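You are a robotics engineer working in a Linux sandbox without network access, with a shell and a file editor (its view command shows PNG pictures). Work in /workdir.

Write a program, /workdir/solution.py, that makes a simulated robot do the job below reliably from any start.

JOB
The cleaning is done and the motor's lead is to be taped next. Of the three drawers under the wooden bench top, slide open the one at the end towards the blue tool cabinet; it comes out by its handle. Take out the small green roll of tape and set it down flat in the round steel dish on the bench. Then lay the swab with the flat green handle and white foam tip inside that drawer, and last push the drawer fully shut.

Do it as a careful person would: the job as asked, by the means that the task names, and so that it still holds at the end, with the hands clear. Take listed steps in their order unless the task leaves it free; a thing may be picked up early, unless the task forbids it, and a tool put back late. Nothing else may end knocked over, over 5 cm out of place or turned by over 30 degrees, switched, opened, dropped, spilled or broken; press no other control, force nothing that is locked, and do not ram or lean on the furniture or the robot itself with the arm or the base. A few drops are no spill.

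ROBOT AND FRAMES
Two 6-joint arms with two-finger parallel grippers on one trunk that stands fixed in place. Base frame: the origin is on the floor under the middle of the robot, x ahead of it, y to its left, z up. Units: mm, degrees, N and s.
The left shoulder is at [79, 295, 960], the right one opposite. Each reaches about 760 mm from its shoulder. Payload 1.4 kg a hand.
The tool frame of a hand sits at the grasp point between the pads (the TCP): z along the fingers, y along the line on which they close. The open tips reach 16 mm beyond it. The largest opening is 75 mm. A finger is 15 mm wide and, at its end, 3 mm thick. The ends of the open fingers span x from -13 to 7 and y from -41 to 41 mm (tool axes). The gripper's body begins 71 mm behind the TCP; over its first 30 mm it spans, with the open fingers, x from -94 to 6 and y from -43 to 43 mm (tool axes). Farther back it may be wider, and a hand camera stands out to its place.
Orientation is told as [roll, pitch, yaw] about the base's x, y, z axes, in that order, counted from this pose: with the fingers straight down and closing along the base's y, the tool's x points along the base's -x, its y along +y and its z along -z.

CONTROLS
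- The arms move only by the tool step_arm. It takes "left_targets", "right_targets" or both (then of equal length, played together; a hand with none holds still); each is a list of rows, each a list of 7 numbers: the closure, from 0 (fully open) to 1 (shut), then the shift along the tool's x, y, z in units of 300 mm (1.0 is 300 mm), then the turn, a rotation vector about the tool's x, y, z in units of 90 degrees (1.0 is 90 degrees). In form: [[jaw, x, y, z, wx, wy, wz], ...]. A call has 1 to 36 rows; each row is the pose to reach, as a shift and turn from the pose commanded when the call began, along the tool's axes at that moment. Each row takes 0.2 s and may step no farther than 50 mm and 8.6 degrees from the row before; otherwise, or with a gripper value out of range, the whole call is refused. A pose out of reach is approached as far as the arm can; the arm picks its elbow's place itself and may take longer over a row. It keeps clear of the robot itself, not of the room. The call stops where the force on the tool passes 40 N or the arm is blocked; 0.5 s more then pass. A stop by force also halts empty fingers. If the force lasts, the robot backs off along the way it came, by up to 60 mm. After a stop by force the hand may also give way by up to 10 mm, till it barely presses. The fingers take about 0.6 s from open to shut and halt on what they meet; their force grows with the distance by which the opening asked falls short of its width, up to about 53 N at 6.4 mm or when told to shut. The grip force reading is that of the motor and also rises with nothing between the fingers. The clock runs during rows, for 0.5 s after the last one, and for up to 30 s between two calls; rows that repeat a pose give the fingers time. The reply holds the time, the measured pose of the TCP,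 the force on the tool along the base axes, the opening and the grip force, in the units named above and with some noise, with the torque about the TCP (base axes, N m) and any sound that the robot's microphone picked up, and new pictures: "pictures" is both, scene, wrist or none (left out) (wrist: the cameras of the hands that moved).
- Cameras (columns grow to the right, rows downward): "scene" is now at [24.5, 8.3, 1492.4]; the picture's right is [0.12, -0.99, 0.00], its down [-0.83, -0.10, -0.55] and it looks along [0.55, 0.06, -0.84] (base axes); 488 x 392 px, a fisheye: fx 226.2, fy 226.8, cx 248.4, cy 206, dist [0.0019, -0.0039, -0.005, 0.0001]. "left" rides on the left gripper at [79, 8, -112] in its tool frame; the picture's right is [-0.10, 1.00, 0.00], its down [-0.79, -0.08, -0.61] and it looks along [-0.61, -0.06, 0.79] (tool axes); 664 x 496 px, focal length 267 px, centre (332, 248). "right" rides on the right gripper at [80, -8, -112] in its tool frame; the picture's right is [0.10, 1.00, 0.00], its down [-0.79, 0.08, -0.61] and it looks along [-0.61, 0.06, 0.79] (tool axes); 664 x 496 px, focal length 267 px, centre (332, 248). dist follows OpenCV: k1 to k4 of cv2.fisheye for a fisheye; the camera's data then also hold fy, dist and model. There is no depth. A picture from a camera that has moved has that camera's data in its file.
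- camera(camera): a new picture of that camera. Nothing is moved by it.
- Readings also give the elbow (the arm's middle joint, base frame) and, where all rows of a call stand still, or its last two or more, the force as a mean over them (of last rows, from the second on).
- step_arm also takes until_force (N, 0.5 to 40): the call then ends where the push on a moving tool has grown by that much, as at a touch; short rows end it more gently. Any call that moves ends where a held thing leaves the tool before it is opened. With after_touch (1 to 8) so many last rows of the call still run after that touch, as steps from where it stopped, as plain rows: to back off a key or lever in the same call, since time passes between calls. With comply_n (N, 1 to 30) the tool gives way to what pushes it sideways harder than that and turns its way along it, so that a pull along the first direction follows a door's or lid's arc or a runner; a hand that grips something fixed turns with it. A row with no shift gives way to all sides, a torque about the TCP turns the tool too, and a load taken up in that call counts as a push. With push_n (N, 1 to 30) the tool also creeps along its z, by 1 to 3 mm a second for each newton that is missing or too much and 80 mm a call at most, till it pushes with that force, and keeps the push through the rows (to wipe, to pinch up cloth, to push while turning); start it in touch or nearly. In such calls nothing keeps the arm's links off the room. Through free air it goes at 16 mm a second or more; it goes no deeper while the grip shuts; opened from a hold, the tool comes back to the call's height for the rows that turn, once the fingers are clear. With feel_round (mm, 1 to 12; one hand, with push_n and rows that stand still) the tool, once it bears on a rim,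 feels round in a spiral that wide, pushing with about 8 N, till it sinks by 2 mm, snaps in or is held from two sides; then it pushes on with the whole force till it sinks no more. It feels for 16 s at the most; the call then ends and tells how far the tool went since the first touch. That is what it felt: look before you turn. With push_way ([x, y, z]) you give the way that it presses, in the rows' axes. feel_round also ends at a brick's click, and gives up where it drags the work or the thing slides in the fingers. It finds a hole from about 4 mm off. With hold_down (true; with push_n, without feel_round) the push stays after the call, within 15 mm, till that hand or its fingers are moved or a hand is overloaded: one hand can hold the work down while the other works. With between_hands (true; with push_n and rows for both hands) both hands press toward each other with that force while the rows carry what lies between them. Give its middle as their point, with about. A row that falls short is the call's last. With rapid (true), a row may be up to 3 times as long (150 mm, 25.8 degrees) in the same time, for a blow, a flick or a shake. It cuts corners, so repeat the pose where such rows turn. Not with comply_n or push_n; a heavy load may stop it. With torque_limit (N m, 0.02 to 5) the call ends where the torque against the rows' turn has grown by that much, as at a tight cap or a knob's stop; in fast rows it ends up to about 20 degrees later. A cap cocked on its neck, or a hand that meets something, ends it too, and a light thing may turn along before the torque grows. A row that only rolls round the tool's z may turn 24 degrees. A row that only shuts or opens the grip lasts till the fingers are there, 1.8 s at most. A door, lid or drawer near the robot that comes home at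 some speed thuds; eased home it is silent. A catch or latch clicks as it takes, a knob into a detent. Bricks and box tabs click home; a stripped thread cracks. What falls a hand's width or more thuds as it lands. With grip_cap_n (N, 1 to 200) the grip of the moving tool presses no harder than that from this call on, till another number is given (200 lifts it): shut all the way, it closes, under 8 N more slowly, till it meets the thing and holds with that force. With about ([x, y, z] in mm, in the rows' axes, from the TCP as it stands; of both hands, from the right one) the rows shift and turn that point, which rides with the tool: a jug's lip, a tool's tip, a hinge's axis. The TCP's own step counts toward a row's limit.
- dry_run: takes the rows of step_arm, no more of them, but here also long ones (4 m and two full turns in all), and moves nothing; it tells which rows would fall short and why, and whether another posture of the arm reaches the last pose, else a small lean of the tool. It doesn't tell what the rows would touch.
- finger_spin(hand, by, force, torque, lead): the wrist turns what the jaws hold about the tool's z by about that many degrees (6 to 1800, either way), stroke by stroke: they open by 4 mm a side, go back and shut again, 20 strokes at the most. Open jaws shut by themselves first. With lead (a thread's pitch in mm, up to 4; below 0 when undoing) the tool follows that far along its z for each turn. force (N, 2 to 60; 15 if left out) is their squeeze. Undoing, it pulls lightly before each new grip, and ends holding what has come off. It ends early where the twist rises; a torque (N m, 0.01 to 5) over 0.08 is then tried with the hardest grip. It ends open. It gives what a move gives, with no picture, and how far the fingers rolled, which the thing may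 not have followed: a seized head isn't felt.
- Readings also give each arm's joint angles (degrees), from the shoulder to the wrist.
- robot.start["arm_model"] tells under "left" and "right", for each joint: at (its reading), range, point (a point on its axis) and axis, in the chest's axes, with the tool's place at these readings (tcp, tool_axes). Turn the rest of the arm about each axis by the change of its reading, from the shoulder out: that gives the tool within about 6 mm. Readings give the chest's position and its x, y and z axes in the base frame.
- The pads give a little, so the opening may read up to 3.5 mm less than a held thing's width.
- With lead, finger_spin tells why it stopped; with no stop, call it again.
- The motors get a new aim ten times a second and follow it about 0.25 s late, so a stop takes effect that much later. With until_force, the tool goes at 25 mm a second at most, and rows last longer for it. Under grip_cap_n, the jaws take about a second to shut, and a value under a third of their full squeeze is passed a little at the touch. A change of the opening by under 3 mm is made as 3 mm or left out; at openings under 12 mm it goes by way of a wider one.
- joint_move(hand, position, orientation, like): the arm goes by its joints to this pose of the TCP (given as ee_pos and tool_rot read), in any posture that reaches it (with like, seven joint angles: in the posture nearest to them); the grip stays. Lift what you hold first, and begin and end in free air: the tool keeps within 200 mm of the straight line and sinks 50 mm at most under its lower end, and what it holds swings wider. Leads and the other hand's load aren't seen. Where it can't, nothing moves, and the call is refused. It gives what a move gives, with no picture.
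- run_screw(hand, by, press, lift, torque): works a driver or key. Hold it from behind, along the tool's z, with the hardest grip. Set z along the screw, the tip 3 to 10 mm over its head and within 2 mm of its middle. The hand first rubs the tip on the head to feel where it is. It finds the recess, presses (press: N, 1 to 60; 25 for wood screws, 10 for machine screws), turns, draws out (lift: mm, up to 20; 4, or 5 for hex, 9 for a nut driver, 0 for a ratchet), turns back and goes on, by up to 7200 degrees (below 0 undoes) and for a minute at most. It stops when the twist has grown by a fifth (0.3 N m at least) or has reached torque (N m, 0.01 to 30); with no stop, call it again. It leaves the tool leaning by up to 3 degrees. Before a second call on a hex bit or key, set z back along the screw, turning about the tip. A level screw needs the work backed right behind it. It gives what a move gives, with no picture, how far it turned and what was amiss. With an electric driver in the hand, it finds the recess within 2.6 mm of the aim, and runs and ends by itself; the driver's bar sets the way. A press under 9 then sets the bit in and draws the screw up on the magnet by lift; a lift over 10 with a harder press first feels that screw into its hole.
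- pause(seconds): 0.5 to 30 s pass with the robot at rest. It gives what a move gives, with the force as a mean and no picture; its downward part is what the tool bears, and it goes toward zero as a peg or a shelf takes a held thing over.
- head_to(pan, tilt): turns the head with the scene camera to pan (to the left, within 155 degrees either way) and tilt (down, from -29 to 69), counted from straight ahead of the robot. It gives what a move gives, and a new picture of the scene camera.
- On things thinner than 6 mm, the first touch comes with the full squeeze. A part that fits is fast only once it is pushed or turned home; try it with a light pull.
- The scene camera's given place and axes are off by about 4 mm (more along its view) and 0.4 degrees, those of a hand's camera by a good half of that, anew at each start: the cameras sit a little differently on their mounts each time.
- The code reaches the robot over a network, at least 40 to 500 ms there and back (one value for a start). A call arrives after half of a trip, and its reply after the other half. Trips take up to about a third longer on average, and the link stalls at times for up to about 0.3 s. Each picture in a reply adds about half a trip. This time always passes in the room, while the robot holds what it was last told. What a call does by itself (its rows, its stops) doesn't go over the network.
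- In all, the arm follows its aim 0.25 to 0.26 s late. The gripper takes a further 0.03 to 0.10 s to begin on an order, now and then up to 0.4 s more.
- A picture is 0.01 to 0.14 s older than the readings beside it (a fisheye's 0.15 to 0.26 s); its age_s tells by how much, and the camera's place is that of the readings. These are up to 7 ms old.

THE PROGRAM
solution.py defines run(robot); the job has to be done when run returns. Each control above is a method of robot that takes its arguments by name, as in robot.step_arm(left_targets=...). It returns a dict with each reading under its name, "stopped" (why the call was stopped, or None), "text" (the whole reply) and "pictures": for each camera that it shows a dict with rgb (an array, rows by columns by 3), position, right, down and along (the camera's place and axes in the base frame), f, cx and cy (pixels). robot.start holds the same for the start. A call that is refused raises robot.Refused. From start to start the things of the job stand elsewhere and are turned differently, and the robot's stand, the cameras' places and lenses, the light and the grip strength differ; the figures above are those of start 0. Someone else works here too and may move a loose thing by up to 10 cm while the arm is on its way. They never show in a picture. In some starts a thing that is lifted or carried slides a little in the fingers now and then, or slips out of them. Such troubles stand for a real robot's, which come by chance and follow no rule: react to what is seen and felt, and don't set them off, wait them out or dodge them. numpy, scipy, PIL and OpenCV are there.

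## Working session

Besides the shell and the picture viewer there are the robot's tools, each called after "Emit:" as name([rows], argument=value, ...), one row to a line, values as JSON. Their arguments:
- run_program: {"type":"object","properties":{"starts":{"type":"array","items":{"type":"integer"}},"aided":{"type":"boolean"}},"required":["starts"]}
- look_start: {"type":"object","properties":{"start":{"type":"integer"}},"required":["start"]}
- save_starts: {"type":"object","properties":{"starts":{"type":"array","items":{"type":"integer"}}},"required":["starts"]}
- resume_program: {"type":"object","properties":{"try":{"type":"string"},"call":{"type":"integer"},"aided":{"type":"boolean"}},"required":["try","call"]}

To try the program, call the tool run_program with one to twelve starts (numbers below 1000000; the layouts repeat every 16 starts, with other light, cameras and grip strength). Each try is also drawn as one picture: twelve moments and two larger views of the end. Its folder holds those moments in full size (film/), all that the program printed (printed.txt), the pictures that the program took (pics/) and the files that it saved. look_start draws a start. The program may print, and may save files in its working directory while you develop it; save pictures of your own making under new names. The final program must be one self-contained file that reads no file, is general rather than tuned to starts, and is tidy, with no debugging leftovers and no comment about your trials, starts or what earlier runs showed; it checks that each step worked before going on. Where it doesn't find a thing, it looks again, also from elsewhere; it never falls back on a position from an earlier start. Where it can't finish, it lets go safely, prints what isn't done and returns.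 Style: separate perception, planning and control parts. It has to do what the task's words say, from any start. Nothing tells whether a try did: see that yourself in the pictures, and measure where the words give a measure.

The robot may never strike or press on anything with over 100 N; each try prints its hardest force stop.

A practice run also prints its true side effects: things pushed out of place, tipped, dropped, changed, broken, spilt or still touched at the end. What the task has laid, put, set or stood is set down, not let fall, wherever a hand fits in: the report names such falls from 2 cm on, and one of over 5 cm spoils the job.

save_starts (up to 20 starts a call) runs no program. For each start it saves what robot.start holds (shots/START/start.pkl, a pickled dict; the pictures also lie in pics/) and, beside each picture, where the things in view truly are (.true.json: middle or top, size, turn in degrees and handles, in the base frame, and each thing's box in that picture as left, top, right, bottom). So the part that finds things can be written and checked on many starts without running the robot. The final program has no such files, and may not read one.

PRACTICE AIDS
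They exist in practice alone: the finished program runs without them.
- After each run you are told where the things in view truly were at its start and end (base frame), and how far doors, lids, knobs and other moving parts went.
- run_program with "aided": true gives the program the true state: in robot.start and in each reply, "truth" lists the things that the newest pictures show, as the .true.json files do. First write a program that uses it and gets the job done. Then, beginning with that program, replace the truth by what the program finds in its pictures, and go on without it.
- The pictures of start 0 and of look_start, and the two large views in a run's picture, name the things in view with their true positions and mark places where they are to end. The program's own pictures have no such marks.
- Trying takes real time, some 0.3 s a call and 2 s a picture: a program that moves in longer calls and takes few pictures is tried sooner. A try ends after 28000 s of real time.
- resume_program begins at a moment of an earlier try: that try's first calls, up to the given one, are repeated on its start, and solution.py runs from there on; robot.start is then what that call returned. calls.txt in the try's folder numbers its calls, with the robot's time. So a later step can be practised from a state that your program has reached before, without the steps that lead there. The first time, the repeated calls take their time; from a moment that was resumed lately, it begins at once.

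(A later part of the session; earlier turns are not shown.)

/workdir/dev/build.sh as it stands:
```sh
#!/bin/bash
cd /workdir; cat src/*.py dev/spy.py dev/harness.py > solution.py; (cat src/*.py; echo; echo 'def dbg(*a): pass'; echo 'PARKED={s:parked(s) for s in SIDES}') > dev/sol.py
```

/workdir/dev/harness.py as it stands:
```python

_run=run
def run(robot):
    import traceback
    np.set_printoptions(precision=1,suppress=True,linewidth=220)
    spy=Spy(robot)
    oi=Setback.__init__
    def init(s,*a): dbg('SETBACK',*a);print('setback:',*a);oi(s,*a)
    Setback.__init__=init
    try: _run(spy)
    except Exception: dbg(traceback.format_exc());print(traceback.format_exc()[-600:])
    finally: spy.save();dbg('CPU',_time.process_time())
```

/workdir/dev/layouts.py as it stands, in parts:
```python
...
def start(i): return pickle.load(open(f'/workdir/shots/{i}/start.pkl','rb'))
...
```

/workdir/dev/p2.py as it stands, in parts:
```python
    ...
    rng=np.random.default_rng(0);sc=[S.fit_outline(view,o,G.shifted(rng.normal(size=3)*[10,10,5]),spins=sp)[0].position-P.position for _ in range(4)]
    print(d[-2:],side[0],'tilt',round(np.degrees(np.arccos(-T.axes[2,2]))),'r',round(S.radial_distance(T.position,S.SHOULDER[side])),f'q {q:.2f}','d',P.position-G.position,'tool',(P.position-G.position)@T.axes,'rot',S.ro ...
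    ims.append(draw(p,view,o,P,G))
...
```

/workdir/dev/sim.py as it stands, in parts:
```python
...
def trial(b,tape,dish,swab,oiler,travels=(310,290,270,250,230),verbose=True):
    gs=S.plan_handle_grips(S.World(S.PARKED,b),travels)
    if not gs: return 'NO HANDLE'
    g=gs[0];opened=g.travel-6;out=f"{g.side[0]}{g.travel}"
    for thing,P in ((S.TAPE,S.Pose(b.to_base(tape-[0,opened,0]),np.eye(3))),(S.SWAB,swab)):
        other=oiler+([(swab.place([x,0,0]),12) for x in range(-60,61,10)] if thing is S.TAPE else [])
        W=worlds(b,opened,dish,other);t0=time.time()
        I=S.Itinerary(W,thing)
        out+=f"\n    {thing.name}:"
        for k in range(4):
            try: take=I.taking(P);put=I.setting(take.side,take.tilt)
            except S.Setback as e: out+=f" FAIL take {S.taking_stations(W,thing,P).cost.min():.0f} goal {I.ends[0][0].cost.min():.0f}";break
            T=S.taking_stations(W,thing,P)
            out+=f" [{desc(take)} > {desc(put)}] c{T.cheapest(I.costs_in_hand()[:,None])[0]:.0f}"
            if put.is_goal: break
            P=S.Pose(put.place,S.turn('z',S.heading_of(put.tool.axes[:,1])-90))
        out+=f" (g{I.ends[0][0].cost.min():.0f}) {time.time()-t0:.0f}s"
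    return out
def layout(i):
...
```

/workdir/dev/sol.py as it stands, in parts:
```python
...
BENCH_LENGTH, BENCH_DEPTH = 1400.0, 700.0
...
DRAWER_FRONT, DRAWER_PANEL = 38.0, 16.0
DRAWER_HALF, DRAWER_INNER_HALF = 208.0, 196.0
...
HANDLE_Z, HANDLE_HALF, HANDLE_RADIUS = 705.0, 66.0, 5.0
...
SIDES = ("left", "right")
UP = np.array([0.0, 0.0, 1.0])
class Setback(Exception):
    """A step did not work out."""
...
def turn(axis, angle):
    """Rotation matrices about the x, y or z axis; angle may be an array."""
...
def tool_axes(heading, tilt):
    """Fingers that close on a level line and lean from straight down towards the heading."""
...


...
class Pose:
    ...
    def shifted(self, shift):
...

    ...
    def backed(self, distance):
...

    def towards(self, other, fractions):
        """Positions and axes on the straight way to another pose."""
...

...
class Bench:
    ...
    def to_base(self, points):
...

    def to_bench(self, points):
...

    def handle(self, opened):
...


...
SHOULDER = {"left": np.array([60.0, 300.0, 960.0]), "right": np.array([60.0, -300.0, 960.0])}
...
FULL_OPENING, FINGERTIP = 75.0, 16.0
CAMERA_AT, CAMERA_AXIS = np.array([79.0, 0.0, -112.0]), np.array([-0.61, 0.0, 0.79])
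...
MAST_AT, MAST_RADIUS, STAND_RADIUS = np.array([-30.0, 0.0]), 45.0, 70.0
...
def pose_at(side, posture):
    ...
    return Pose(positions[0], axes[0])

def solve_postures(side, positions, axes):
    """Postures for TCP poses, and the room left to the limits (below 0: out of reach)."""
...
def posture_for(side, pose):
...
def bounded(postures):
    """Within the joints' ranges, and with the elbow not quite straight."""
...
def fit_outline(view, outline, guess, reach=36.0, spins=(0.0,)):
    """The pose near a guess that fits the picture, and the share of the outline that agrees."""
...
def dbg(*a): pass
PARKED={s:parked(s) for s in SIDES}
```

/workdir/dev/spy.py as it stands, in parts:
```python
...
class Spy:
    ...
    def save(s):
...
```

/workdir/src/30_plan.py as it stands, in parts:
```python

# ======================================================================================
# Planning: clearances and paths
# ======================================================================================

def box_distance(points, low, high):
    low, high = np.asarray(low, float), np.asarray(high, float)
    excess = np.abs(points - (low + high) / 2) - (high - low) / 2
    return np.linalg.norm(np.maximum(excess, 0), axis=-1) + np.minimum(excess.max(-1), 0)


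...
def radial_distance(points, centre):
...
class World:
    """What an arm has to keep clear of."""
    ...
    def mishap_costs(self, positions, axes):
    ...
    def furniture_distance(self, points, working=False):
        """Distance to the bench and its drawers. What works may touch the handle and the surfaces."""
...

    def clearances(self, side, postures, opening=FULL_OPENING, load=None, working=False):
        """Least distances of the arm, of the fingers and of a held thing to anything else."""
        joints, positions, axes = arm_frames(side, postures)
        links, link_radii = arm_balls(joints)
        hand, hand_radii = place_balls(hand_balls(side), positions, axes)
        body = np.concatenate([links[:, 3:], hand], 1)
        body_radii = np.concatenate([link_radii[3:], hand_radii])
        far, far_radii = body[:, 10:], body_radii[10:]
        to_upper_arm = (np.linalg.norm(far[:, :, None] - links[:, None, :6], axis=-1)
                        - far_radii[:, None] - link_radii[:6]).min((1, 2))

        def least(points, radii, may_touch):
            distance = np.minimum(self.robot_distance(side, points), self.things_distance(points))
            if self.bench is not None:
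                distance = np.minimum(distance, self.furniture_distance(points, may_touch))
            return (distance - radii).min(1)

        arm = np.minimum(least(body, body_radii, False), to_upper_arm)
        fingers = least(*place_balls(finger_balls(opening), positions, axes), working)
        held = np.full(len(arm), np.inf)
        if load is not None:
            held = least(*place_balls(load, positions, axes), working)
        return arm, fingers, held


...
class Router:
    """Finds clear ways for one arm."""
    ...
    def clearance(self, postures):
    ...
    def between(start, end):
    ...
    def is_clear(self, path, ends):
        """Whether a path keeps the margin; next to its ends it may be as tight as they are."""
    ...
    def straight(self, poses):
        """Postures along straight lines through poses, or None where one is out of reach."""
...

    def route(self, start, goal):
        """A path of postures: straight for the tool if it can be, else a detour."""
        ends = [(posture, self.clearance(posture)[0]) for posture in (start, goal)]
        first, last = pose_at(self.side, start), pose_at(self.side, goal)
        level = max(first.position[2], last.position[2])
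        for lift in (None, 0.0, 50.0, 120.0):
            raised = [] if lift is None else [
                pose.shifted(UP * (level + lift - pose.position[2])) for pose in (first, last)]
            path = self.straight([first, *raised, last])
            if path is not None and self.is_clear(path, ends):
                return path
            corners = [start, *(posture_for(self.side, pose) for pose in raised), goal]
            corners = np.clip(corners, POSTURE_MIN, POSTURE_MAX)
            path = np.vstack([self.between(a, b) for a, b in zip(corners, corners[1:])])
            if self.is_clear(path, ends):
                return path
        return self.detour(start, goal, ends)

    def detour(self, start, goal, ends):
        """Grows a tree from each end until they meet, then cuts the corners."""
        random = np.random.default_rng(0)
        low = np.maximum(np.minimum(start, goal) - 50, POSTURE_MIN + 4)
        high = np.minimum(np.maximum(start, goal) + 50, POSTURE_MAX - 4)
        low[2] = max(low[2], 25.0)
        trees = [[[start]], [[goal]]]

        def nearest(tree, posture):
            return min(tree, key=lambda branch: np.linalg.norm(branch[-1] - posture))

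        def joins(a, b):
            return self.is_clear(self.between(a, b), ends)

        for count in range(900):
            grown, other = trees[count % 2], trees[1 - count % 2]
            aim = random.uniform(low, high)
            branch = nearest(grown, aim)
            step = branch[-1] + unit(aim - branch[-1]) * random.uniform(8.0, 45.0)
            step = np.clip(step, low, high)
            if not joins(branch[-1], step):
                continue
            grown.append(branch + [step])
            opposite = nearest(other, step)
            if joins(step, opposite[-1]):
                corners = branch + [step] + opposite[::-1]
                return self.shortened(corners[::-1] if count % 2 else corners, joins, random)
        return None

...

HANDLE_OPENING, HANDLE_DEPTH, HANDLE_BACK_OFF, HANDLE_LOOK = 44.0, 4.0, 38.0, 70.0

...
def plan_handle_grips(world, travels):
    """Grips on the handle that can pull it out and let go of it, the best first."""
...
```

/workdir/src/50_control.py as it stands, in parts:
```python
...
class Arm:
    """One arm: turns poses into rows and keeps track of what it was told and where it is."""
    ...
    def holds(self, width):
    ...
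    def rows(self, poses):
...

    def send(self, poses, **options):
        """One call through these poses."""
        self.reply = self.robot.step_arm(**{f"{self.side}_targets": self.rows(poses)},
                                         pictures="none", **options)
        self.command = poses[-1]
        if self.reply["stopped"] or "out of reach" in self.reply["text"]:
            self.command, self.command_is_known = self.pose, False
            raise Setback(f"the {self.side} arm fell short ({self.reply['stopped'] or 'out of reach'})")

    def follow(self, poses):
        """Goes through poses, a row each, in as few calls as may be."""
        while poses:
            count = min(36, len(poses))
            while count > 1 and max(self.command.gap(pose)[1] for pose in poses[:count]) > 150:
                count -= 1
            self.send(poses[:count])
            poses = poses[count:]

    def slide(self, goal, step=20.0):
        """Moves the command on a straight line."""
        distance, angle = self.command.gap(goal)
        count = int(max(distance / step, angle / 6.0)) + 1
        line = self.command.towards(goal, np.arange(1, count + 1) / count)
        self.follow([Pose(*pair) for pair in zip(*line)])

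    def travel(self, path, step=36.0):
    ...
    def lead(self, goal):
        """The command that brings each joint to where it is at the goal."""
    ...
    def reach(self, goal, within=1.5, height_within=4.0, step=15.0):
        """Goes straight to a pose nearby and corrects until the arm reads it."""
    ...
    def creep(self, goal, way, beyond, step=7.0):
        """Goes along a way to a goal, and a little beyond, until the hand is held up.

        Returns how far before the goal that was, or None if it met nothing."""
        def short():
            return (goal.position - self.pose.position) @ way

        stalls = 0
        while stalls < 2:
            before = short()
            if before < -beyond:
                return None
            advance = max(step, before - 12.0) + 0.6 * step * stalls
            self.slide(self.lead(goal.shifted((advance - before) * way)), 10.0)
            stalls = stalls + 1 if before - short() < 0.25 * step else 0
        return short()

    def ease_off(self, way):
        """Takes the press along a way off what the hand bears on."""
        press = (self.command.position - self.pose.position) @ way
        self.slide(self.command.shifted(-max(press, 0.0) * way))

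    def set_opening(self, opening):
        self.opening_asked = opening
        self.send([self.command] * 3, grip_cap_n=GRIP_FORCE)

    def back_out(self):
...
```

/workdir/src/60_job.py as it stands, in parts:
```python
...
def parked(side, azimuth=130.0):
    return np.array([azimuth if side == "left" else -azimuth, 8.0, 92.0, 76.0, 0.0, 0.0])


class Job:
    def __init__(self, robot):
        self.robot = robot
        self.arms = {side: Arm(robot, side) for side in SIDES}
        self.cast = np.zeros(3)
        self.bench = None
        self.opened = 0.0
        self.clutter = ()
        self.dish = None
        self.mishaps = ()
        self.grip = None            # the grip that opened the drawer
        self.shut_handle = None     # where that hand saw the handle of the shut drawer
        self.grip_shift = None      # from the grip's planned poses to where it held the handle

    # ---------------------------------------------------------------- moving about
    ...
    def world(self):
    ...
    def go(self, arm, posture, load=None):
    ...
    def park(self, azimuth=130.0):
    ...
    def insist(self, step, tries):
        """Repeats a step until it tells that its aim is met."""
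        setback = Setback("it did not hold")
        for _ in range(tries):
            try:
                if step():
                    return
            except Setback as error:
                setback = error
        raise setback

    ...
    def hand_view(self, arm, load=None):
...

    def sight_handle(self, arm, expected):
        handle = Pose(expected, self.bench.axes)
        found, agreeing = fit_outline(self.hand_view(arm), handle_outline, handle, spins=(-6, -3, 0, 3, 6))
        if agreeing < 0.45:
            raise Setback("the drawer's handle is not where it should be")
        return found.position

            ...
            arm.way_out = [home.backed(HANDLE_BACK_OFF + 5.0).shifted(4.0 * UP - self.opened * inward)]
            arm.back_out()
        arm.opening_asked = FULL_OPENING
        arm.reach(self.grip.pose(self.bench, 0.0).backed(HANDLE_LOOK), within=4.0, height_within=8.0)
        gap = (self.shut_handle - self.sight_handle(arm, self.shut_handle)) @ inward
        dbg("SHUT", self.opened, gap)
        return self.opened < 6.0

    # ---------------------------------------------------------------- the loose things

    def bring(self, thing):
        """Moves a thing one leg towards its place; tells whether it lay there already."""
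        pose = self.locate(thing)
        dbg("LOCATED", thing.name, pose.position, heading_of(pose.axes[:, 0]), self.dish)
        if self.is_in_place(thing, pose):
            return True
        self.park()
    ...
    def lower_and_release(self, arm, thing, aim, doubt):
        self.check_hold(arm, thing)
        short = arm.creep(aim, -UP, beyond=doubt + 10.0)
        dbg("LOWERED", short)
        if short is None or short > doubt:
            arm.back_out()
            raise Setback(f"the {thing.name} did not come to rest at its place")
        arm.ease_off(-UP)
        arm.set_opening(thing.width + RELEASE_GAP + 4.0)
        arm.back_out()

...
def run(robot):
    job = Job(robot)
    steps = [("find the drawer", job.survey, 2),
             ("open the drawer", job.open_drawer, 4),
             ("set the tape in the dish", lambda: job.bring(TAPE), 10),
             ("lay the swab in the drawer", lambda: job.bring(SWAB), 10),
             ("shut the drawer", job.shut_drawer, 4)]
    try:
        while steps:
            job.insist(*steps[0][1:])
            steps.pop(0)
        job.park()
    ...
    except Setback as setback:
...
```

View /workdir/v.png

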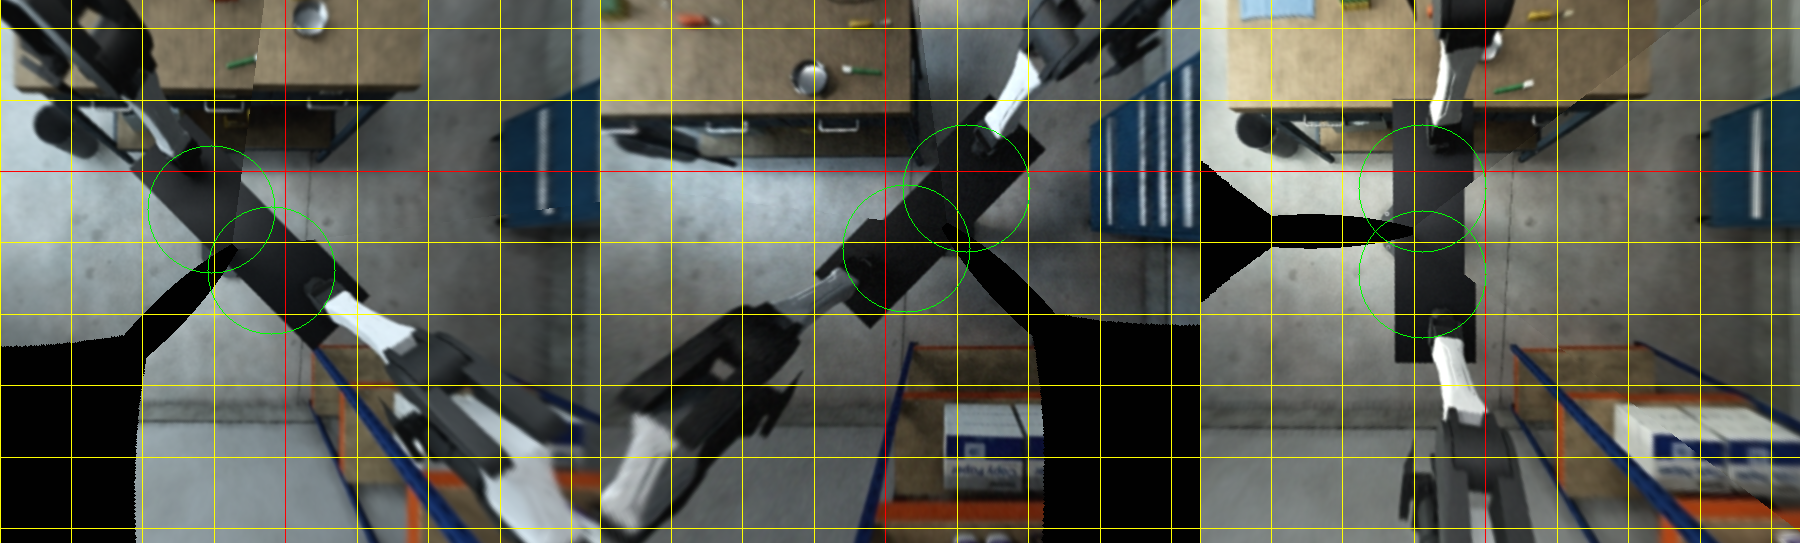

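```bash
cd /workdir; python3 - <<'E'
s=open('/workdir/src/30_plan.py').read()
# keep-in
s=s.replace('''    def clearances(self, side, postures, opening=FULL_OPENING, load=None, working=False):''','''    def unseen_distance(self, side, points):
        """Distance to the rest of the room: away from the bench, an arm stays drawn in."""
        left, right = self.bench.span
        in_work_place = -box_distance(self.bench.to_bench(points), [left - 200, -650, 0],
                                      [right + 200, BENCH_DEPTH, 2500])
        return np.maximum(in_work_place, TUCKED_RADIUS - radial_distance(points, SHOULDER[side]))

    def clearances(self, side, postures, opening=FULL_OPENING, load=None, working=False):''')
s=s.replace('''                distance = np.minimum(distance, self.furniture_distance(points, may_touch))
''','''                distance = np.min([distance, self.furniture_distance(points, may_touch),
                                   self.unseen_distance(side, points)], 0)
''')
old=s[s.index('    def route(self, start, goal):'):s.index('    def detour(')]
new='''    def direct(self, start, goal, ends):
        """A clear path that is straight for the tool or for the joints, perhaps higher up, or None."""
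        first, last = pose_at(self.side, start), pose_at(self.side, goal)
        level = max(first.position[2], last.position[2])
        for lift in (None, 0.0, 50.0, 120.0):
            raised = [] if lift is None else [
                pose.shifted(UP * (level + lift - pose.position[2])) for pose in (first, last)]
            path = self.straight([first, *raised, last])
            if path is not None and self.is_clear(path, ends):
                return path
            corners = bounded([start, *(posture_for(self.side, pose) for pose in raised), goal])
            path = np.vstack([self.between(a, b) for a, b in zip(corners, corners[1:])])
            if self.is_clear(path, ends):
                return path
        return None

    def route(self, start, goal):
        """A clear path of postures: direct, by way of a tucked posture, or on a detour."""
        ends = [(posture, self.clearance(posture)[0]) for posture in (start, goal)]
        for stops in ([], [tucked(goal[0])], [tucked(start[0])]):
            corners = [start, *stops, goal]
            legs = [self.direct(a, b, ends) for a, b in zip(corners, corners[1:])]
            if all(leg is not None for leg in legs):
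                return np.vstack(legs)
        return self.detour(start, goal, ends)

'''
s=s.replace(old,new)
s=s.replace('''def box_distance(points, low, high):''','''TUCKED_RADIUS = 440.0


def tucked(azimuth):
    """A posture with the hand high and near its shoulder."""
    return np.array([azimuth, 8.0, 92.0, 76.0, 0.0, 0.0])


def box_distance(points, low, high):''')
old=s[s.index('HANDLE_OPENING, HANDLE_DEPTH'):s.index('''
# ======================================================================================
# Planning: taking things''')]
new='''HANDLE_OPENING, HANDLE_DEPTH, HANDLE_BACK_OFF, HANDLE_LOOK = 44.0, 4.0, 40.0, 70.0
TRAVELS = (310.0, 290.0, 270.0, 250.0, 230.0)
PUSH_BACK_OFF = 50.0


@dataclass(frozen=True)
class Stroke:
    """A tool pose that rides with the drawer, told for the shut drawer, and how far out it can go."""
    side: str
    shut: Pose
    travel: float

    def pose(self, bench, opened):
        return self.shut.shifted(-opened * bench.inward)


def stroke_scores(world, side, positions, axes, opening, stops, working):
    """The least room and clearance of tool poses, at stops (how far out, how far backed off)."""
    score = np.full(len(axes), np.inf)
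    for opened, back in stops:
        moved = positions - opened * world.bench.inward - back * axes[:, :, 2]
        postures, room = solve_postures(side, moved, axes)
        live = (room > 5.0) & (score > 0)
        score[~live] = -1.0
        if live.any():
            arm, fingers, _ = replace(world, opened=opened).clearances(
                side, postures[live], opening, working=working)
            score[live] = np.min([score[live], room[live], arm - 14.0, 5.0 * fingers], 0)
    return score


def best_stroke(candidates, purpose):
    merit, stroke = max(candidates, key=lambda candidate: candidate[0], default=(-np.inf, None))
    if not np.isfinite(merit):
        raise Setback(f"no arm can {purpose}")
    return stroke


def plan_pull(world):
    """A grip on the handle that can pull the drawer far out and let go of it."""
    bench = world.bench
    tilt, roll, swing = np.array(list(product(range(35, 80, 5), (-90, 90), range(-50, 51, 10))), float).T
    axes = tool_axes(bench.heading, tilt) @ turn("z", roll) @ turn("y", swing)
    positions = bench.handle(0.0) + HANDLE_DEPTH * axes[:, :, 2]
    along_bar = axes @ CAMERA_AXIS @ bench.axes[:, 0]
    flaws = (0.1 * np.abs(swing) + 0.3 * np.abs(tilt - 60) + 20.0 * along_bar**2
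             + world.mishap_costs(positions, axes))
    candidates = []
    for side, travel in product(SIDES, TRAVELS):
        corners = bench.to_base([[u, DRAWER_FRONT - travel, 0] for u in (-DRAWER_HALF, DRAWER_HALF)])
        if radial_distance(np.linspace(*corners, 9), (0, 0)).min() > STAND_RADIUS + 40:
            stops = [(opened, 0.0) for opened in np.linspace(0, travel, 5)]
            stops += [(world.opened, HANDLE_LOOK), (travel, HANDLE_BACK_OFF)]
            score = stroke_scores(world, side, positions, axes, HANDLE_OPENING, stops, True)
            merit = np.where(score > 0, np.minimum(score, 20.0) + 0.25 * travel - flaws, -np.inf)
            best = merit.argmax()
            candidates.append((merit[best], Stroke(side, Pose(positions[best], axes[best]), travel)))
    return best_stroke(candidates, "pull the drawer out")


def plan_push(world):
    """A pose in which shut fingertips push the drawer home, by its front beside the handle."""
    bench = world.bench
    u, tilt, roll, swing = np.array(list(product((-165, -120, 120, 165), range(30, 85, 10), (-90, -45, 0, 45, 90),
                                                 range(-45, 46, 15))), float).T
    axes = tool_axes(bench.heading + swing, tilt) @ turn("z", roll)
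    positions = (bench.to_base(np.outer(u, [1, 0, 0]) + [0.0, DRAWER_FRONT, HANDLE_Z + 5.0])
                 - FINGERTIP * axes[:, :, 2])
    stops = [(opened, 16.0) for opened in np.linspace(0, world.opened, 5)] + [(world.opened, PUSH_BACK_OFF)]
    flaws = (25.0 * (1 - axes[:, :, 2] @ bench.inward) + 0.03 * np.abs(u)
             + world.mishap_costs(positions, axes))
    candidates = []
    for side in SIDES:
        score = np.minimum(stroke_scores(world, side, positions, axes, 0.0, stops, False),
                           solve_postures(side, positions + 20.0 * bench.inward, axes)[1])
        merit = np.where(score > 0, np.minimum(score, 30.0) - flaws, -np.inf)
        best = merit.argmax()
        candidates.append((merit[best], Stroke(side, Pose(positions[best], axes[best]), world.opened)))
    return best_stroke(candidates, "push the drawer shut")

'''
s=s.replace(old,new)
open('/workdir/src/30_plan.py','w').write(s)
s=open('/workdir/src/60_job.py').read()
s=s.replace('''    return np.array([azimuth if side == "left" else -azimuth, 8.0, 92.0, 76.0, 0.0, 0.0])''','''    return tucked(azimuth if side == "left" else -azimuth)''')
open('/workdir/src/60_job.py','w').write(s)
s=open('/workdir/dev/sim.py').read()
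s=s.replace('''    gs=S.plan_handle_grips(S.World(S.PARKED,b),travels)
    if not gs: return 'NO HANDLE'
    g=gs[0];opened''','''    g=S.plan_pull(S.World(S.PARKED,b));opened''')
open('/workdir/dev/sim.py','w').write(s)
E
dev/build.sh; cd dev; cat > t7.py <<'E'
from sim import *
for i in (0,3,7,9,6,1,2,5,8,12,15):
    b=layout(i)[0];W=S.World(S.PARKED,b);t0=time.time()
    g=S.plan_pull(W);W2=replace(W,opened=g.travel-3)
    def d(g,op,back,work):
        P=g.shut;z=P.axes[:,2]@b.axes;qs=[S.solve_postures(g.side,g.pose(b,o).backed(k).position,P.axes) for o,k in((0,0),(g.travel,back))]
        cl=[np.round(np.ravel(replace(W,opened=o).clearances(g.side,q[0],op,working=work))[:2]) for o,q in zip((0,g.travel),qs)]
        return f"{g.side[0]} {g.travel:.0f} u{b.to_bench(P.position)[0]:.0f} z{np.round(z*100)} room {qs[0][1][0]:.0f},{qs[1][1][0]:.0f} cl {cl[0]} {cl[1]} roll {qs[0][0][0,5]:.0f}"
    try: p=d(S.plan_push(W2),0,50,False)
    except S.Setback: p='FAIL'
    t1=time.time()
    path=S.Router(W,g.side).route(S.PARKED[g.side],S.posture_for(g.side,g.shut.backed(70)))
    print(i,d(g,44,40,True),'|',p,f'{t1-t0:.1f}s',len(path),f'{time.time()-t1:.1f}s')
E
python3 t7.py
```

```text
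0 r 290 u-0 z[  0.  87. -50.] room 13,14 cl [49.  9.] [44. 43.] roll 83 | l 287 u112 z[ 49.  85. -17.] room 24,24 cl [ 7. -3.] [48. 16.] roll -54 2.1s 98 3.1s
3 r 310 u-1 z[-34.  85. -40.] room 45,39 cl [34. 10.] [44. 44.] roll 74 | r 307 u120 z[  0.  94. -34.] room 46,54 cl [36. -1.] [66. 45.] roll -11 1.9s 87 2.2s
7 r 310 u-0 z[  0.  87. -50.] room 9,11 cl [46.  9.] [38. 43.] roll -98 | l 307 u-124 z[ 22.  84. -50.] room 82,28 cl [18. -5.] [48. 39.] roll -35 1.2s 99 3.0s
9 r 310 u0 z[  0.  91. -42.] room 17,51 cl [56. 10.] [76. 46.] roll 72 | r 307 u-116 z[-24.  91. -34.] room 63,40 cl [26. -2.] [58. 33.] roll -16 1.3s 90 2.1s
6 l 310 u3 z[ 64.  66. -38.] room 49,36 cl [38. 10.] [72. 37.] roll 47 | l 307 u-127 z[ 43.  75. -50.] room 59,33 cl [20. -2.] [49. 36.] roll 9 1.0s 104 0.2s
1 l 310 u-0 z[  0.  97. -26.] room 18,20 cl [57. 13.] [53. 51.] roll -68 | l 307 u-116 z[-24.  91. -34.] room 56,35 cl [49. -2.] [63. 33.] roll -71 0.8s 95 0.2s
2 l 290 u1 z[ 34.  91. -24.] room 64,21 cl [34. 12.] [34. 49.] roll -78 | l 287 u-120 z[  0.  94. -34.] room 64,40 cl [49. -0.] [75. 45.] roll -76 2.1s 95 1.9s
5 l 310 u2 z[ 50.  84. -22.] room 40,30 cl [24. 13.] [24. 46.] roll -66 | l 307 u-120 z[  0.  94. -34.] room 67,34 cl [36. -1.] [57. 45.] roll -27 1.1s 73 1.6s
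8 l 270 u1 z[ 34.  85. -40.] room 66,49 cl [34. 10.] [36. 44.] roll -78 | l 267 u-124 z[ 24.  91. -34.] room 67,45 cl [41. -1.] [73. 45.] roll 61 1.6s 91 2.3s
12 l 290 u1 z[ 34.  91. -24.] room 58,32 cl [34. 12.] [34. 49.] roll -73 | l 287 u-120 z[  0.  94. -34.] room 68,33 cl [49. -0.] [76. 45.] roll -71 1.7s 91 1.8s
15 l 310 u2 z[ 50.  84. -22.] room 54,44 cl [24. 13.] [24. 46.] roll -76 | l 307 u-165 z[  0.  94. -34.] room 78,32 cl [36. -1.] [63. 46.] roll -30 1.3s 86 2.0s
```

```bash
cd /workdir; python3 - <<'E'
s=open('/workdir/src/30_plan.py').read()
s=s.replace('''    """A tool pose that rides with the drawer, told for the shut drawer, and how far out it can go."""
    side: str
    shut: Pose
    travel: float
''','''    """A tool pose that rides with the drawer, told for the shut drawer, and how far out it leaves it."""
    side: str
    shut: Pose
    end: float
''')
old=s[s.index('    stops = [(opened, 16.0) for opened'):s.index('    return best_stroke(candidates, "push the drawer shut")')]
new='''    flaws = (25.0 * (1 - axes[:, :, 2] @ bench.inward) + 0.03 * np.abs(u)
             + world.mishap_costs(positions, axes))
    candidates = []
    for side, end in product(SIDES, (0.0, 120.0) if world.opened > 200.0 else (0.0,)):
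        stops = [(opened, 16.0) for opened in np.linspace(end, world.opened, 5)]
        score = stroke_scores(world, side, positions, axes, 0.0, stops + [(world.opened, PUSH_BACK_OFF)], False)
        score = np.minimum(score, solve_postures(side, positions + (20.0 - end) * bench.inward, axes)[1])
        merit = np.where(score > 0, np.minimum(score, 30.0) - flaws - 0.1 * end, -np.inf)
        best = merit.argmax()
        candidates.append((merit[best], Stroke(side, Pose(positions[best], axes[best]), end)))
'''
s=s.replace(old,new)
s=s.replace('"""A pose in which shut fingertips push the drawer home, by its front beside the handle."""','"""A pose in which shut fingertips push the drawer\'s front, beside the handle, home or part way."""')
open('/workdir/src/30_plan.py','w').write(s)

s=open('/workdir/src/50_control.py').read()
old=s[s.index('    def send('):s.index('    def follow(')]
new='''    def send(self, poses, **options):
        """One call through these poses; tells whether it was stopped on the way."""
        self.reply = self.robot.step_arm(**{f"{self.side}_targets": self.rows(poses)},
                                         pictures="none", **options)
        if "out of reach" in self.reply["text"]:
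            self.command, self.command_is_known = self.pose, False
            raise Setback(f"the {self.side} arm does not reach")
        self.command = self.pose if self.reply["stopped"] else poses[-1]
        return bool(self.reply["stopped"])

'''
s=s.replace(old,new)
s=s.replace('''            self.send(poses[:count])
''','''            if self.send(poses[:count]):
                raise Setback(f"the {self.side} arm was stopped on its way")
''')
s=s.replace('''    def slide(self, goal, step=20.0):
        """Moves the command on a straight line."""
        distance, angle = self.command.gap(goal)
        count = int(max(distance / step, angle / 6.0)) + 1
        line = self.command.towards(goal, np.arange(1, count + 1) / count)
        self.follow([Pose(*pair) for pair in zip(*line)])
''','''    def line_to(self, goal, step):
        distance, angle = self.command.gap(goal)
        count = int(max(distance / step, angle / 6.0)) + 1
        return [Pose(*pair) for pair in zip(*self.command.towards(goal, np.arange(1, count + 1) / count))]

    def slide(self, goal, step=20.0):
        self.follow(self.line_to(goal, step))

    def press(self, goal, force):
        """Goes slowly towards a goal nearby; tells whether it met with that much more force."""
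        step = max(3.0, self.command.gap(goal)[0] / 35.0)
        return self.send(self.line_to(goal, step), until_force=force)
''')
old=s[s.index('    def ease_off('):s.index('    def set_opening')]
new='''    def ease_off(self):
        """Takes the press off what the hand bears on."""
        self.slide(self.pose)

'''
s=s.replace(old,new)
s=s.replace('''            self.slide(self.lead(goal.shifted((advance - before) * way)), 10.0)
''','''            if self.send(self.line_to(self.lead(goal.shifted((advance - before) * way)), 10.0)):
                break
''')
open('/workdir/src/50_control.py','w').write(s)

s=open('/workdir/src/60_job.py').read()
old=s[s.index('    def sight_handle('):s.index('    # ---------------------------------------------------------------- the loose things')]
new='''    def sight_handle(self, stroke):
        """Brings a hand in front of the handle, and tells by how much that is off where it should be."""
        arm, look = self.arms[stroke.side], stroke.pose(self.bench, self.opened).backed(HANDLE_LOOK)
        arm.opening_asked = FULL_OPENING
        self.go(arm, posture_for(arm.side, look))
        arm.reach(look, within=4.0, height_within=8.0)
        handle = Pose(self.bench.handle(self.opened), self.bench.axes)
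        found, agreeing = fit_outline(self.hand_view(arm), handle_outline, handle, spins=(-6, -3, 0, 3, 6))
        dbg("HANDLE", agreeing, (found.position - handle.position) @ self.bench.axes)
        if agreeing < 0.45:
            raise Setback("the drawer's handle is not where it should be")
        return found.position - handle.position

    def open_drawer(self):
        self.park()
        stroke = plan_pull(self.world)
        arm = self.arms[stroke.side]
        self.mishaps += (stroke.shut,)
        shift = self.sight_handle(stroke)
        if not self.opened:
            self.shut_sight = stroke, shift
        aim = stroke.pose(self.bench, self.opened).shifted(shift)
        arm.opening_asked = HANDLE_OPENING
        arm.reach(aim.backed(HANDLE_BACK_OFF), within=2.5)
        arm.way_out = [aim.backed(HANDLE_BACK_OFF)]
        arm.reach(aim.backed(16.0), within=4.0)
        for _ in range(3):
            if (aim.position - arm.pose.position) @ aim.axes[:, 2] > 0.0:
                arm.press(arm.lead(aim.backed(-4.0)), 16.0)
        arm.set_opening(0.0)
        start = arm.pose
        try:
            self.pull(arm, stroke.end - self.opened)
        finally:
            self.opened += max((start.position - arm.pose.position) @ self.bench.inward, 0.0)
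            arm.ease_off()
            arm.set_opening(HANDLE_OPENING)
            arm.way_out = [arm.pose.backed(HANDLE_BACK_OFF).shifted(4.0 * UP)]
        return True

    def pull(self, arm, distance):
        goal = arm.pose.shifted(-distance * self.bench.inward)
        for _ in range(5):
            if not arm.holds(2 * HANDLE_RADIUS + 1.0):
                raise Setback("the fingers do not hold the drawer's handle")
            left = (arm.pose.position - goal.position) @ self.bench.inward
            if left < 12.0:
                return
            arm.slide(arm.lead(goal.shifted(max(left - 110.0, 0.0) * self.bench.inward)), 15.0)
        if left > 50.0:
            raise Setback("the drawer does not come out")

    def shut_drawer(self):
        """Pushes the drawer in; tells whether it is shut."""
        self.park()
        stroke, inward = plan_push(self.world), self.bench.inward
        arm, start = self.arms[stroke.side], stroke.pose(self.bench, self.opened).backed(PUSH_BACK_OFF)
        arm.opening_asked = 0.0
        self.go(arm, posture_for(arm.side, start))
        arm.reach(start, within=6.0, height_within=8.0)
        try:
            arm.slide(arm.lead(stroke.pose(self.bench, self.opened + 15.0)), 12.0)
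            arm.slide(arm.lead(stroke.pose(self.bench, min(max(stroke.end, 45.0), self.opened + 15.0))), 12.0)
            if not stroke.end:
                self.ease_home(arm, stroke.shut)
        finally:
            self.opened = max((stroke.shut.position - arm.pose.position) @ inward, 0.0)
            arm.way_out = [arm.pose.backed(PUSH_BACK_OFF - 15.0).shifted(-15.0 * inward)]
        if stroke.end:
            return False
        self.mishaps += (stroke.shut,)
        arm.back_out()
        if self.opened > 35.0:
            raise Setback("the drawer sticks")
        self.opened = 0.0
        pull, shut_shift = self.shut_sight
        if pull.side != arm.side:
            self.park()
        gap = (shut_shift - self.sight_handle(pull)) @ inward
        dbg("SHUT", gap)
        return gap < 8.0

    def ease_home(self, arm, home):
        """Presses on slowly until the drawer gives way no further."""
        inward = self.bench.inward
        for _ in range(6):
            before = (home.position - arm.pose.position) @ inward
            stopped = arm.press(arm.command.shifted(max(before + 25.0, 30.0) * inward), 14.0)
            if before - (home.position - arm.pose.position) @ inward < (2.0 if stopped else 8.0) and before < 35.0:
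                return

'''
s=s.replace(old,new)
s=s.replace('''        self.grip = None            # the grip that opened the drawer
        self.shut_handle = None     # where that hand saw the handle of the shut drawer
        self.grip_shift = None      # from the grip's planned poses to where it held the handle
''','''        self.shut_sight = None      # the stroke of the hand that saw the drawer shut, and what it saw
''')
s=s.replace("arm.ease_off(-UP)","arm.ease_off()")
s=s.replace('''        setback = Setback("it did not hold")
        for _ in range(tries):
            try:
                if step():
                    return
            except Setback as error:
                setback = error
        raise setback''','''        reason = "the step does not come to an end"
        for _ in range(tries):
            try:
                if step():
                    return
            except Setback as setback:
                reason = str(setback)
        raise Setback(reason)''')
s=s.replace("job.shut_drawer, 4)","job.shut_drawer, 5)")
open('/workdir/src/60_job.py','w').write(s)
s=open('/workdir/dev/harness.py').read()
s=s.replace("    try: _run(spy)","""    spy.joints=[];osend=Arm.send
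    def send(a,poses,**kw):
        q0,c0=a.posture,posture_for(a.side,a.command);r=osend(a,poses,**kw)
        spy.joints.append((spy.n,a.side,q0,c0,a.posture,posture_for(a.side,a.command),r,a.opening_asked,len(poses)));return r
    Arm.send=send
    try: _run(spy)""").replace("finally: spy.save();","finally: spy.save();_pickle.dump(spy.joints,open('joints.pkl','wb'));").replace("print('setback:',*a)","print(f'setback #{spy.n}:',*a)")
open('/workdir/dev/harness.py','w').write(s)
E
sed -i 's/g\.travel/g.end/g' dev/sim.py dev/t7.py; dev/build.sh; cd dev; python3 t7.py | cut -d'|' -f2 | head -4
```

```text
 r 120 u120 z[  0.  94. -34.] room -31,78 cl [30. 26.] [81. 45.] roll 37 4.2s 98 3.3s
 r 0 u120 z[  0.  94. -34.] room 46,89 cl [36. -1.] [82. 37.] roll -11 2.9s 87 2.1s
 r 120 u120 z[  0.  94. -34.] room -47,89 cl [33. 24.] [82. 45.] roll -55 3.1s 99 2.9s
 r 0 u-116 z[-24.  91. -34.] room 63,93 cl [26. -2.] [75. 33.] roll -16 2.3s 90 2.3s
```

Emit:
run_program(starts=[48,33,34,35,36,37,39,40], aided=true)

```text
start 48: the program ran to its end; ended at 331 s after 144 calls; force stops 0; side effects: none; picture: runs/012_start48/film.png
truly, at the start (base frame, mm): right bench drawer middle [750.0, 254.0, 691.0], slid to 0.0 (shut 0.0, open 330.0); steel parts dish middle [691.0, 347.0, 813.0], turned 125.0 degrees; foam swab middle [439.0, 443.0, 806.0], turned -30.0 degrees
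truly, at the end (base frame, mm): right bench drawer middle [745.0, 249.0, 691.0], slid to 7.1 (shut 0.0, open 330.0); insulating tape middle [689.0, 348.0, 813.0], turned 134.0 degrees; steel parts dish middle [692.0, 347.0, 813.0], turned 125.0 degrees; foam swab middle [764.0, 150.0, 674.0], turned -45.0 degrees
truly, parts that move: right bench drawer slides from 0 (shut) to 330 (open) mm: 0 at the start, 0 to 310 on the way, 7.1 at the end; middle bench drawer slides from 0 (shut) to 330 (open) mm: 0 at the start, 0 to 0 on the way, 0 at the end; left bench drawer slides from 0 (shut) to 330 (open) mm: 0 at the start, 0 to 0 on the way, 0 at the end
Done: the tape is in the dish, and the swab is in the shut drawer.

start 33: the program ran to its end; ended at 452 s after 220 calls; force stops 2, the hardest at 48 N; side effects: none; picture: runs/012_start33/film.png
truly, at the start (base frame, mm): right bench drawer middle [607.0, 99.0, 691.0], slid to 0.0 (shut 0.0, open 330.0); steel parts dish middle [709.0, 69.0, 813.0], turned -128.0 degrees; foam swab middle [416.0, -4.0, 806.0], turned -179.0 degrees; felt oiler middle [543.0, -133.0, 807.0], turned -132.0 degrees; new belt clip middle [675.0, -273.0, 810.0], turned -135.0 degrees
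truly, at the end (base frame, mm): right bench drawer middle [403.0, 303.0, 691.0], slid to 289.3 (shut 0.0, open 330.0); insulating tape middle [719.0, 67.0, 813.0], turned 7.0 degrees; steel parts dish middle [709.0, 69.0, 813.0], turned -128.0 degrees; foam swab middle [416.0, -4.0, 806.0], turned -179.0 degrees; right bench drawer inside top [424.0, 282.0, 667.0], turned -135.0 degrees
truly, parts that move: right bench drawer slides from 0 (shut) to 330 (open) mm: 0 at the start, 0 to 311.5 on the way, 289.3 at the end; middle bench drawer slides from 0 (shut) to 330 (open) mm: 0 at the start, 0 to 0 on the way, 0 at the end
setback #50: no arm can bring the tape to its place
setback #85: no arm can bring the tape to its place
setback #118: no arm can bring the tape to its place
setback #147: the tape is not where it was
setback #168: no arm can bring the tape to its place
setback #217: no arm can bring the tape to its place
setback #218: no arm can bring the tape to its place
setback #219: no arm can bring the tape to its place
setback #220: no arm can bring the tape to its place
setback #220: no arm can bring the tape to its place
Gave up because no arm can bring the tape to its place. Not done: set the tape in the dish; lay the swab in the drawer; shut the drawer.

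start 34: the program ran to its end; ended at 280 s after 116 calls; force stops 0; side effects: none; picture: runs/012_start34/film.png
truly, at the start (base frame, mm): right bench drawer middle [678.0, -114.0, 691.0], slid to 0.0 (shut 0.0, open 330.0); steel parts dish middle [660.0, -36.0, 813.0], turned -147.0 degrees; foam swab middle [565.0, -174.0, 806.0], turned 41.0 degrees
truly, at the end (base frame, mm): right bench drawer middle [674.0, -110.0, 691.0], slid to 5.0 (shut 0.0, open 330.0); insulating tape middle [670.0, -43.0, 813.0], turned -46.0 degrees; steel parts dish middle [660.0, -36.0, 813.0], turned -147.0 degrees
truly, parts that move: right bench drawer slides from 0 (shut) to 330 (open) mm: 0 at the start, 0 to 305.6 on the way, 5 at the end; middle bench drawer slides from 0 (shut) to 330 (open) mm: 0 at the start, 0 to 0 on the way, 0 at the end
Done: the tape is in the dish, and the swab is in the shut drawer.

start 35: the program ran to its end; ended at 400 s after 141 calls; force stops 0; side effects: none; picture: runs/012_start35/film.png
truly, at the start (base frame, mm): right bench drawer middle [715.0, 147.0, 691.0], slid to 0.0 (shut 0.0, open 330.0); steel parts dish middle [651.0, 396.0, 813.0], turned -54.0 degrees; foam swab middle [430.0, 235.0, 806.0], turned 114.0 degrees; middle bench drawer middle [417.0, 445.0, 691.0], slid to 0.0 (shut 0.0, open 330.0)
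truly, at the end (base frame, mm): right bench drawer middle [715.0, 147.0, 691.0], slid to -0.0 (shut 0.0, open 330.0); insulating tape middle [663.0, 397.0, 813.0], turned -134.0 degrees; steel parts dish middle [651.0, 396.0, 813.0], turned -54.0 degrees; foam swab middle [724.0, 86.0, 674.0], turned 134.0 degrees; left bench drawer middle [119.0, 743.0, 691.0], slid to 0.0 (shut 0.0, open 330.0)
truly, parts that move: right bench drawer slides from 0 (shut) to 330 (open) mm: 0 at the start, 0 to 306.9 on the way, -0 at the end; middle bench drawer slides from 0 (shut) to 330 (open) mm: 0 at the start, 0 to 0 on the way, 0 at the end; left bench drawer slides from 0 (shut) to 330 (open) mm: 0 at the start, 0 to 0 on the way, 0 at the end; volts dial turns from 0 (shut) to 240 (open) degrees: 0 at the start, 0 to 0 on the way, 0 at the end
setback #84: the swab is not where it was
Done: the tape is in the dish, and the swab is in the shut drawer.

start 36: the program ran to its end; ended at 430 s after 148 calls; force stops 0; side effects: none; picture: runs/012_start36/film.png
truly, at the start (base frame, mm): right bench drawer middle [750.0, 254.0, 691.0], slid to 0.0 (shut 0.0, open 330.0); steel parts dish middle [744.0, 482.0, 813.0], turned -162.0 degrees; foam swab middle [708.0, 209.0, 806.0], turned 34.0 degrees
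truly, at the end (base frame, mm): right bench drawer middle [747.0, 251.0, 691.0], slid to 4.4 (shut 0.0, open 330.0); insulating tape middle [756.0, 485.0, 813.0], turned -27.0 degrees; steel parts dish middle [744.0, 482.0, 813.0], turned -162.0 degrees; foam swab middle [764.0, 152.0, 674.0], turned -73.0 degrees
truly, parts that move: right bench drawer slides from 0 (shut) to 330 (open) mm: 0 at the start, 0 to 284.1 on the way, 4.4 at the end; motor pulley turns from 0 (shut) to 360 (open) degrees: -0 at the start, -0 to -0 on the way, -0 at the end; volts dial turns from 0 (shut) to 240 (open) degrees: 0 at the start, 0 to 0 on the way, 0 at the end; tester power switch turns from -12 (shut) to 12 (open) degrees: -12 at the start, -12 to -12 on the way, -12 at the end; left bench drawer slides from 0 (shut) to 330 (open) mm: 0 at the start, 0 to 0 on the way, 0 at the end; middle bench drawer slides from 0 (shut) to 330 (open) mm: 0 at the start, 0 to 0 on the way, 0 at the end
setback #11: the drawer's handle is not where it should be
setback #17: the drawer's handle is not where it should be
setback #80: the tape is not where it was
setback #86: the tape is not where it was
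setback #92: the tape is not where it was
Done: the tape is in the dish, and the swab is in the shut drawer.

start 37: the program ran to its end; ended at 284 s after 102 calls; force stops 0; side effects: none; picture: runs/012_start37/film.png
truly, at the start (base frame, mm): right bench drawer middle [607.0, -43.0, 691.0], slid to 0.0 (shut 0.0, open 330.0); steel parts dish middle [668.0, -143.0, 813.0], turned 52.0 degrees; foam swab middle [466.0, -181.0, 806.0], turned -129.0 degrees; felt oiler middle [533.0, -284.0, 807.0], turned -132.0 degrees; new belt clip middle [675.0, -414.0, 810.0], turned -135.0 degrees
truly, at the end (base frame, mm): right bench drawer middle [607.0, -43.0, 691.0], slid to -0.0 (shut 0.0, open 330.0); insulating tape middle [676.0, -143.0, 813.0], turned 31.0 degrees; steel parts dish middle [668.0, -143.0, 813.0], turned 52.0 degrees
truly, parts that move: right bench drawer slides from 0 (shut) to 330 (open) mm: 0 at the start, 0 to 304.6 on the way, -0 at the end; middle bench drawer slides from 0 (shut) to 330 (open) mm: 0 at the start, 0 to 0 on the way, 0 at the end; spray bottle trigger turns from 0 (shut) to 20 (open) degrees: -0 at the start, -0 to -0 on the way, -0 at the end
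setback #91: the left arm was stopped on its way
Done: the tape is in the dish, and the swab is in the shut drawer.

start 39: the program ran to its end; ended at 431 s after 206 calls; force stops 0; side effects: none; picture: runs/012_start39/film.png
truly, at the start (base frame, mm): right bench drawer middle [821.0, 183.0, 691.0], slid to 0.0 (shut 0.0, open 330.0); steel parts dish middle [693.0, 356.0, 813.0], turned 142.0 degrees; foam swab middle [574.0, 417.0, 806.0], turned -123.0 degrees; middle bench drawer middle [523.0, 481.0, 691.0], slid to 0.0 (shut 0.0, open 330.0)
truly, at the end (base frame, mm): right bench drawer middle [821.0, 183.0, 691.0], slid to -0.0 (shut 0.0, open 330.0); insulating tape middle [680.0, 353.0, 813.0], turned 21.0 degrees; steel parts dish middle [688.0, 355.0, 813.0], turned 146.0 degrees; foam swab middle [758.0, 314.0, 674.0], turned 126.0 degrees
truly, parts that move: right bench drawer slides from 0 (shut) to 330 (open) mm: 0 at the start, 0 to 313.1 on the way, -0 at the end; middle bench drawer slides from 0 (shut) to 330 (open) mm: 0 at the start, 0 to 0 on the way, 0 at the end; motor pulley turns from 0 (shut) to 360 (open) degrees: -0 at the start, -0 to -0 on the way, -0 at the end; left bench drawer slides from 0 (shut) to 330 (open) mm: 0 at the start, 0 to 0 on the way, 0 at the end
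Done: the tape is in the dish, and the swab is in the shut drawer.

start 40: the program ran to its end; ended at 349 s after 144 calls; force stops 0; side effects: none; picture: runs/012_start40/film.png
truly, at the start (base frame, mm): right bench drawer middle [678.0, -184.0, 691.0], slid to 0.0 (shut 0.0, open 330.0); steel parts dish middle [775.0, -199.0, 813.0], turned 61.0 degrees; foam swab middle [515.0, -187.0, 806.0], turned -83.0 degrees
truly, at the end (base frame, mm): right bench drawer middle [678.0, -184.0, 691.0], slid to -0.0 (shut 0.0, open 330.0); insulating tape middle [767.0, -207.0, 813.0], turned 157.0 degrees; steel parts dish middle [779.0, -199.0, 813.0], turned 61.0 degrees
truly, parts that move: right bench drawer slides from 0 (shut) to 330 (open) mm: 0 at the start, 0 to 265.2 on the way, -0 at the end; middle bench drawer slides from 0 (shut) to 330 (open) mm: 0 at the start, 0 to 0 on the way, 0 at the end
setback #61: the fingers came down beside the tape
Done: the tape is in the dish, and the swab is in the shut drawer.
```

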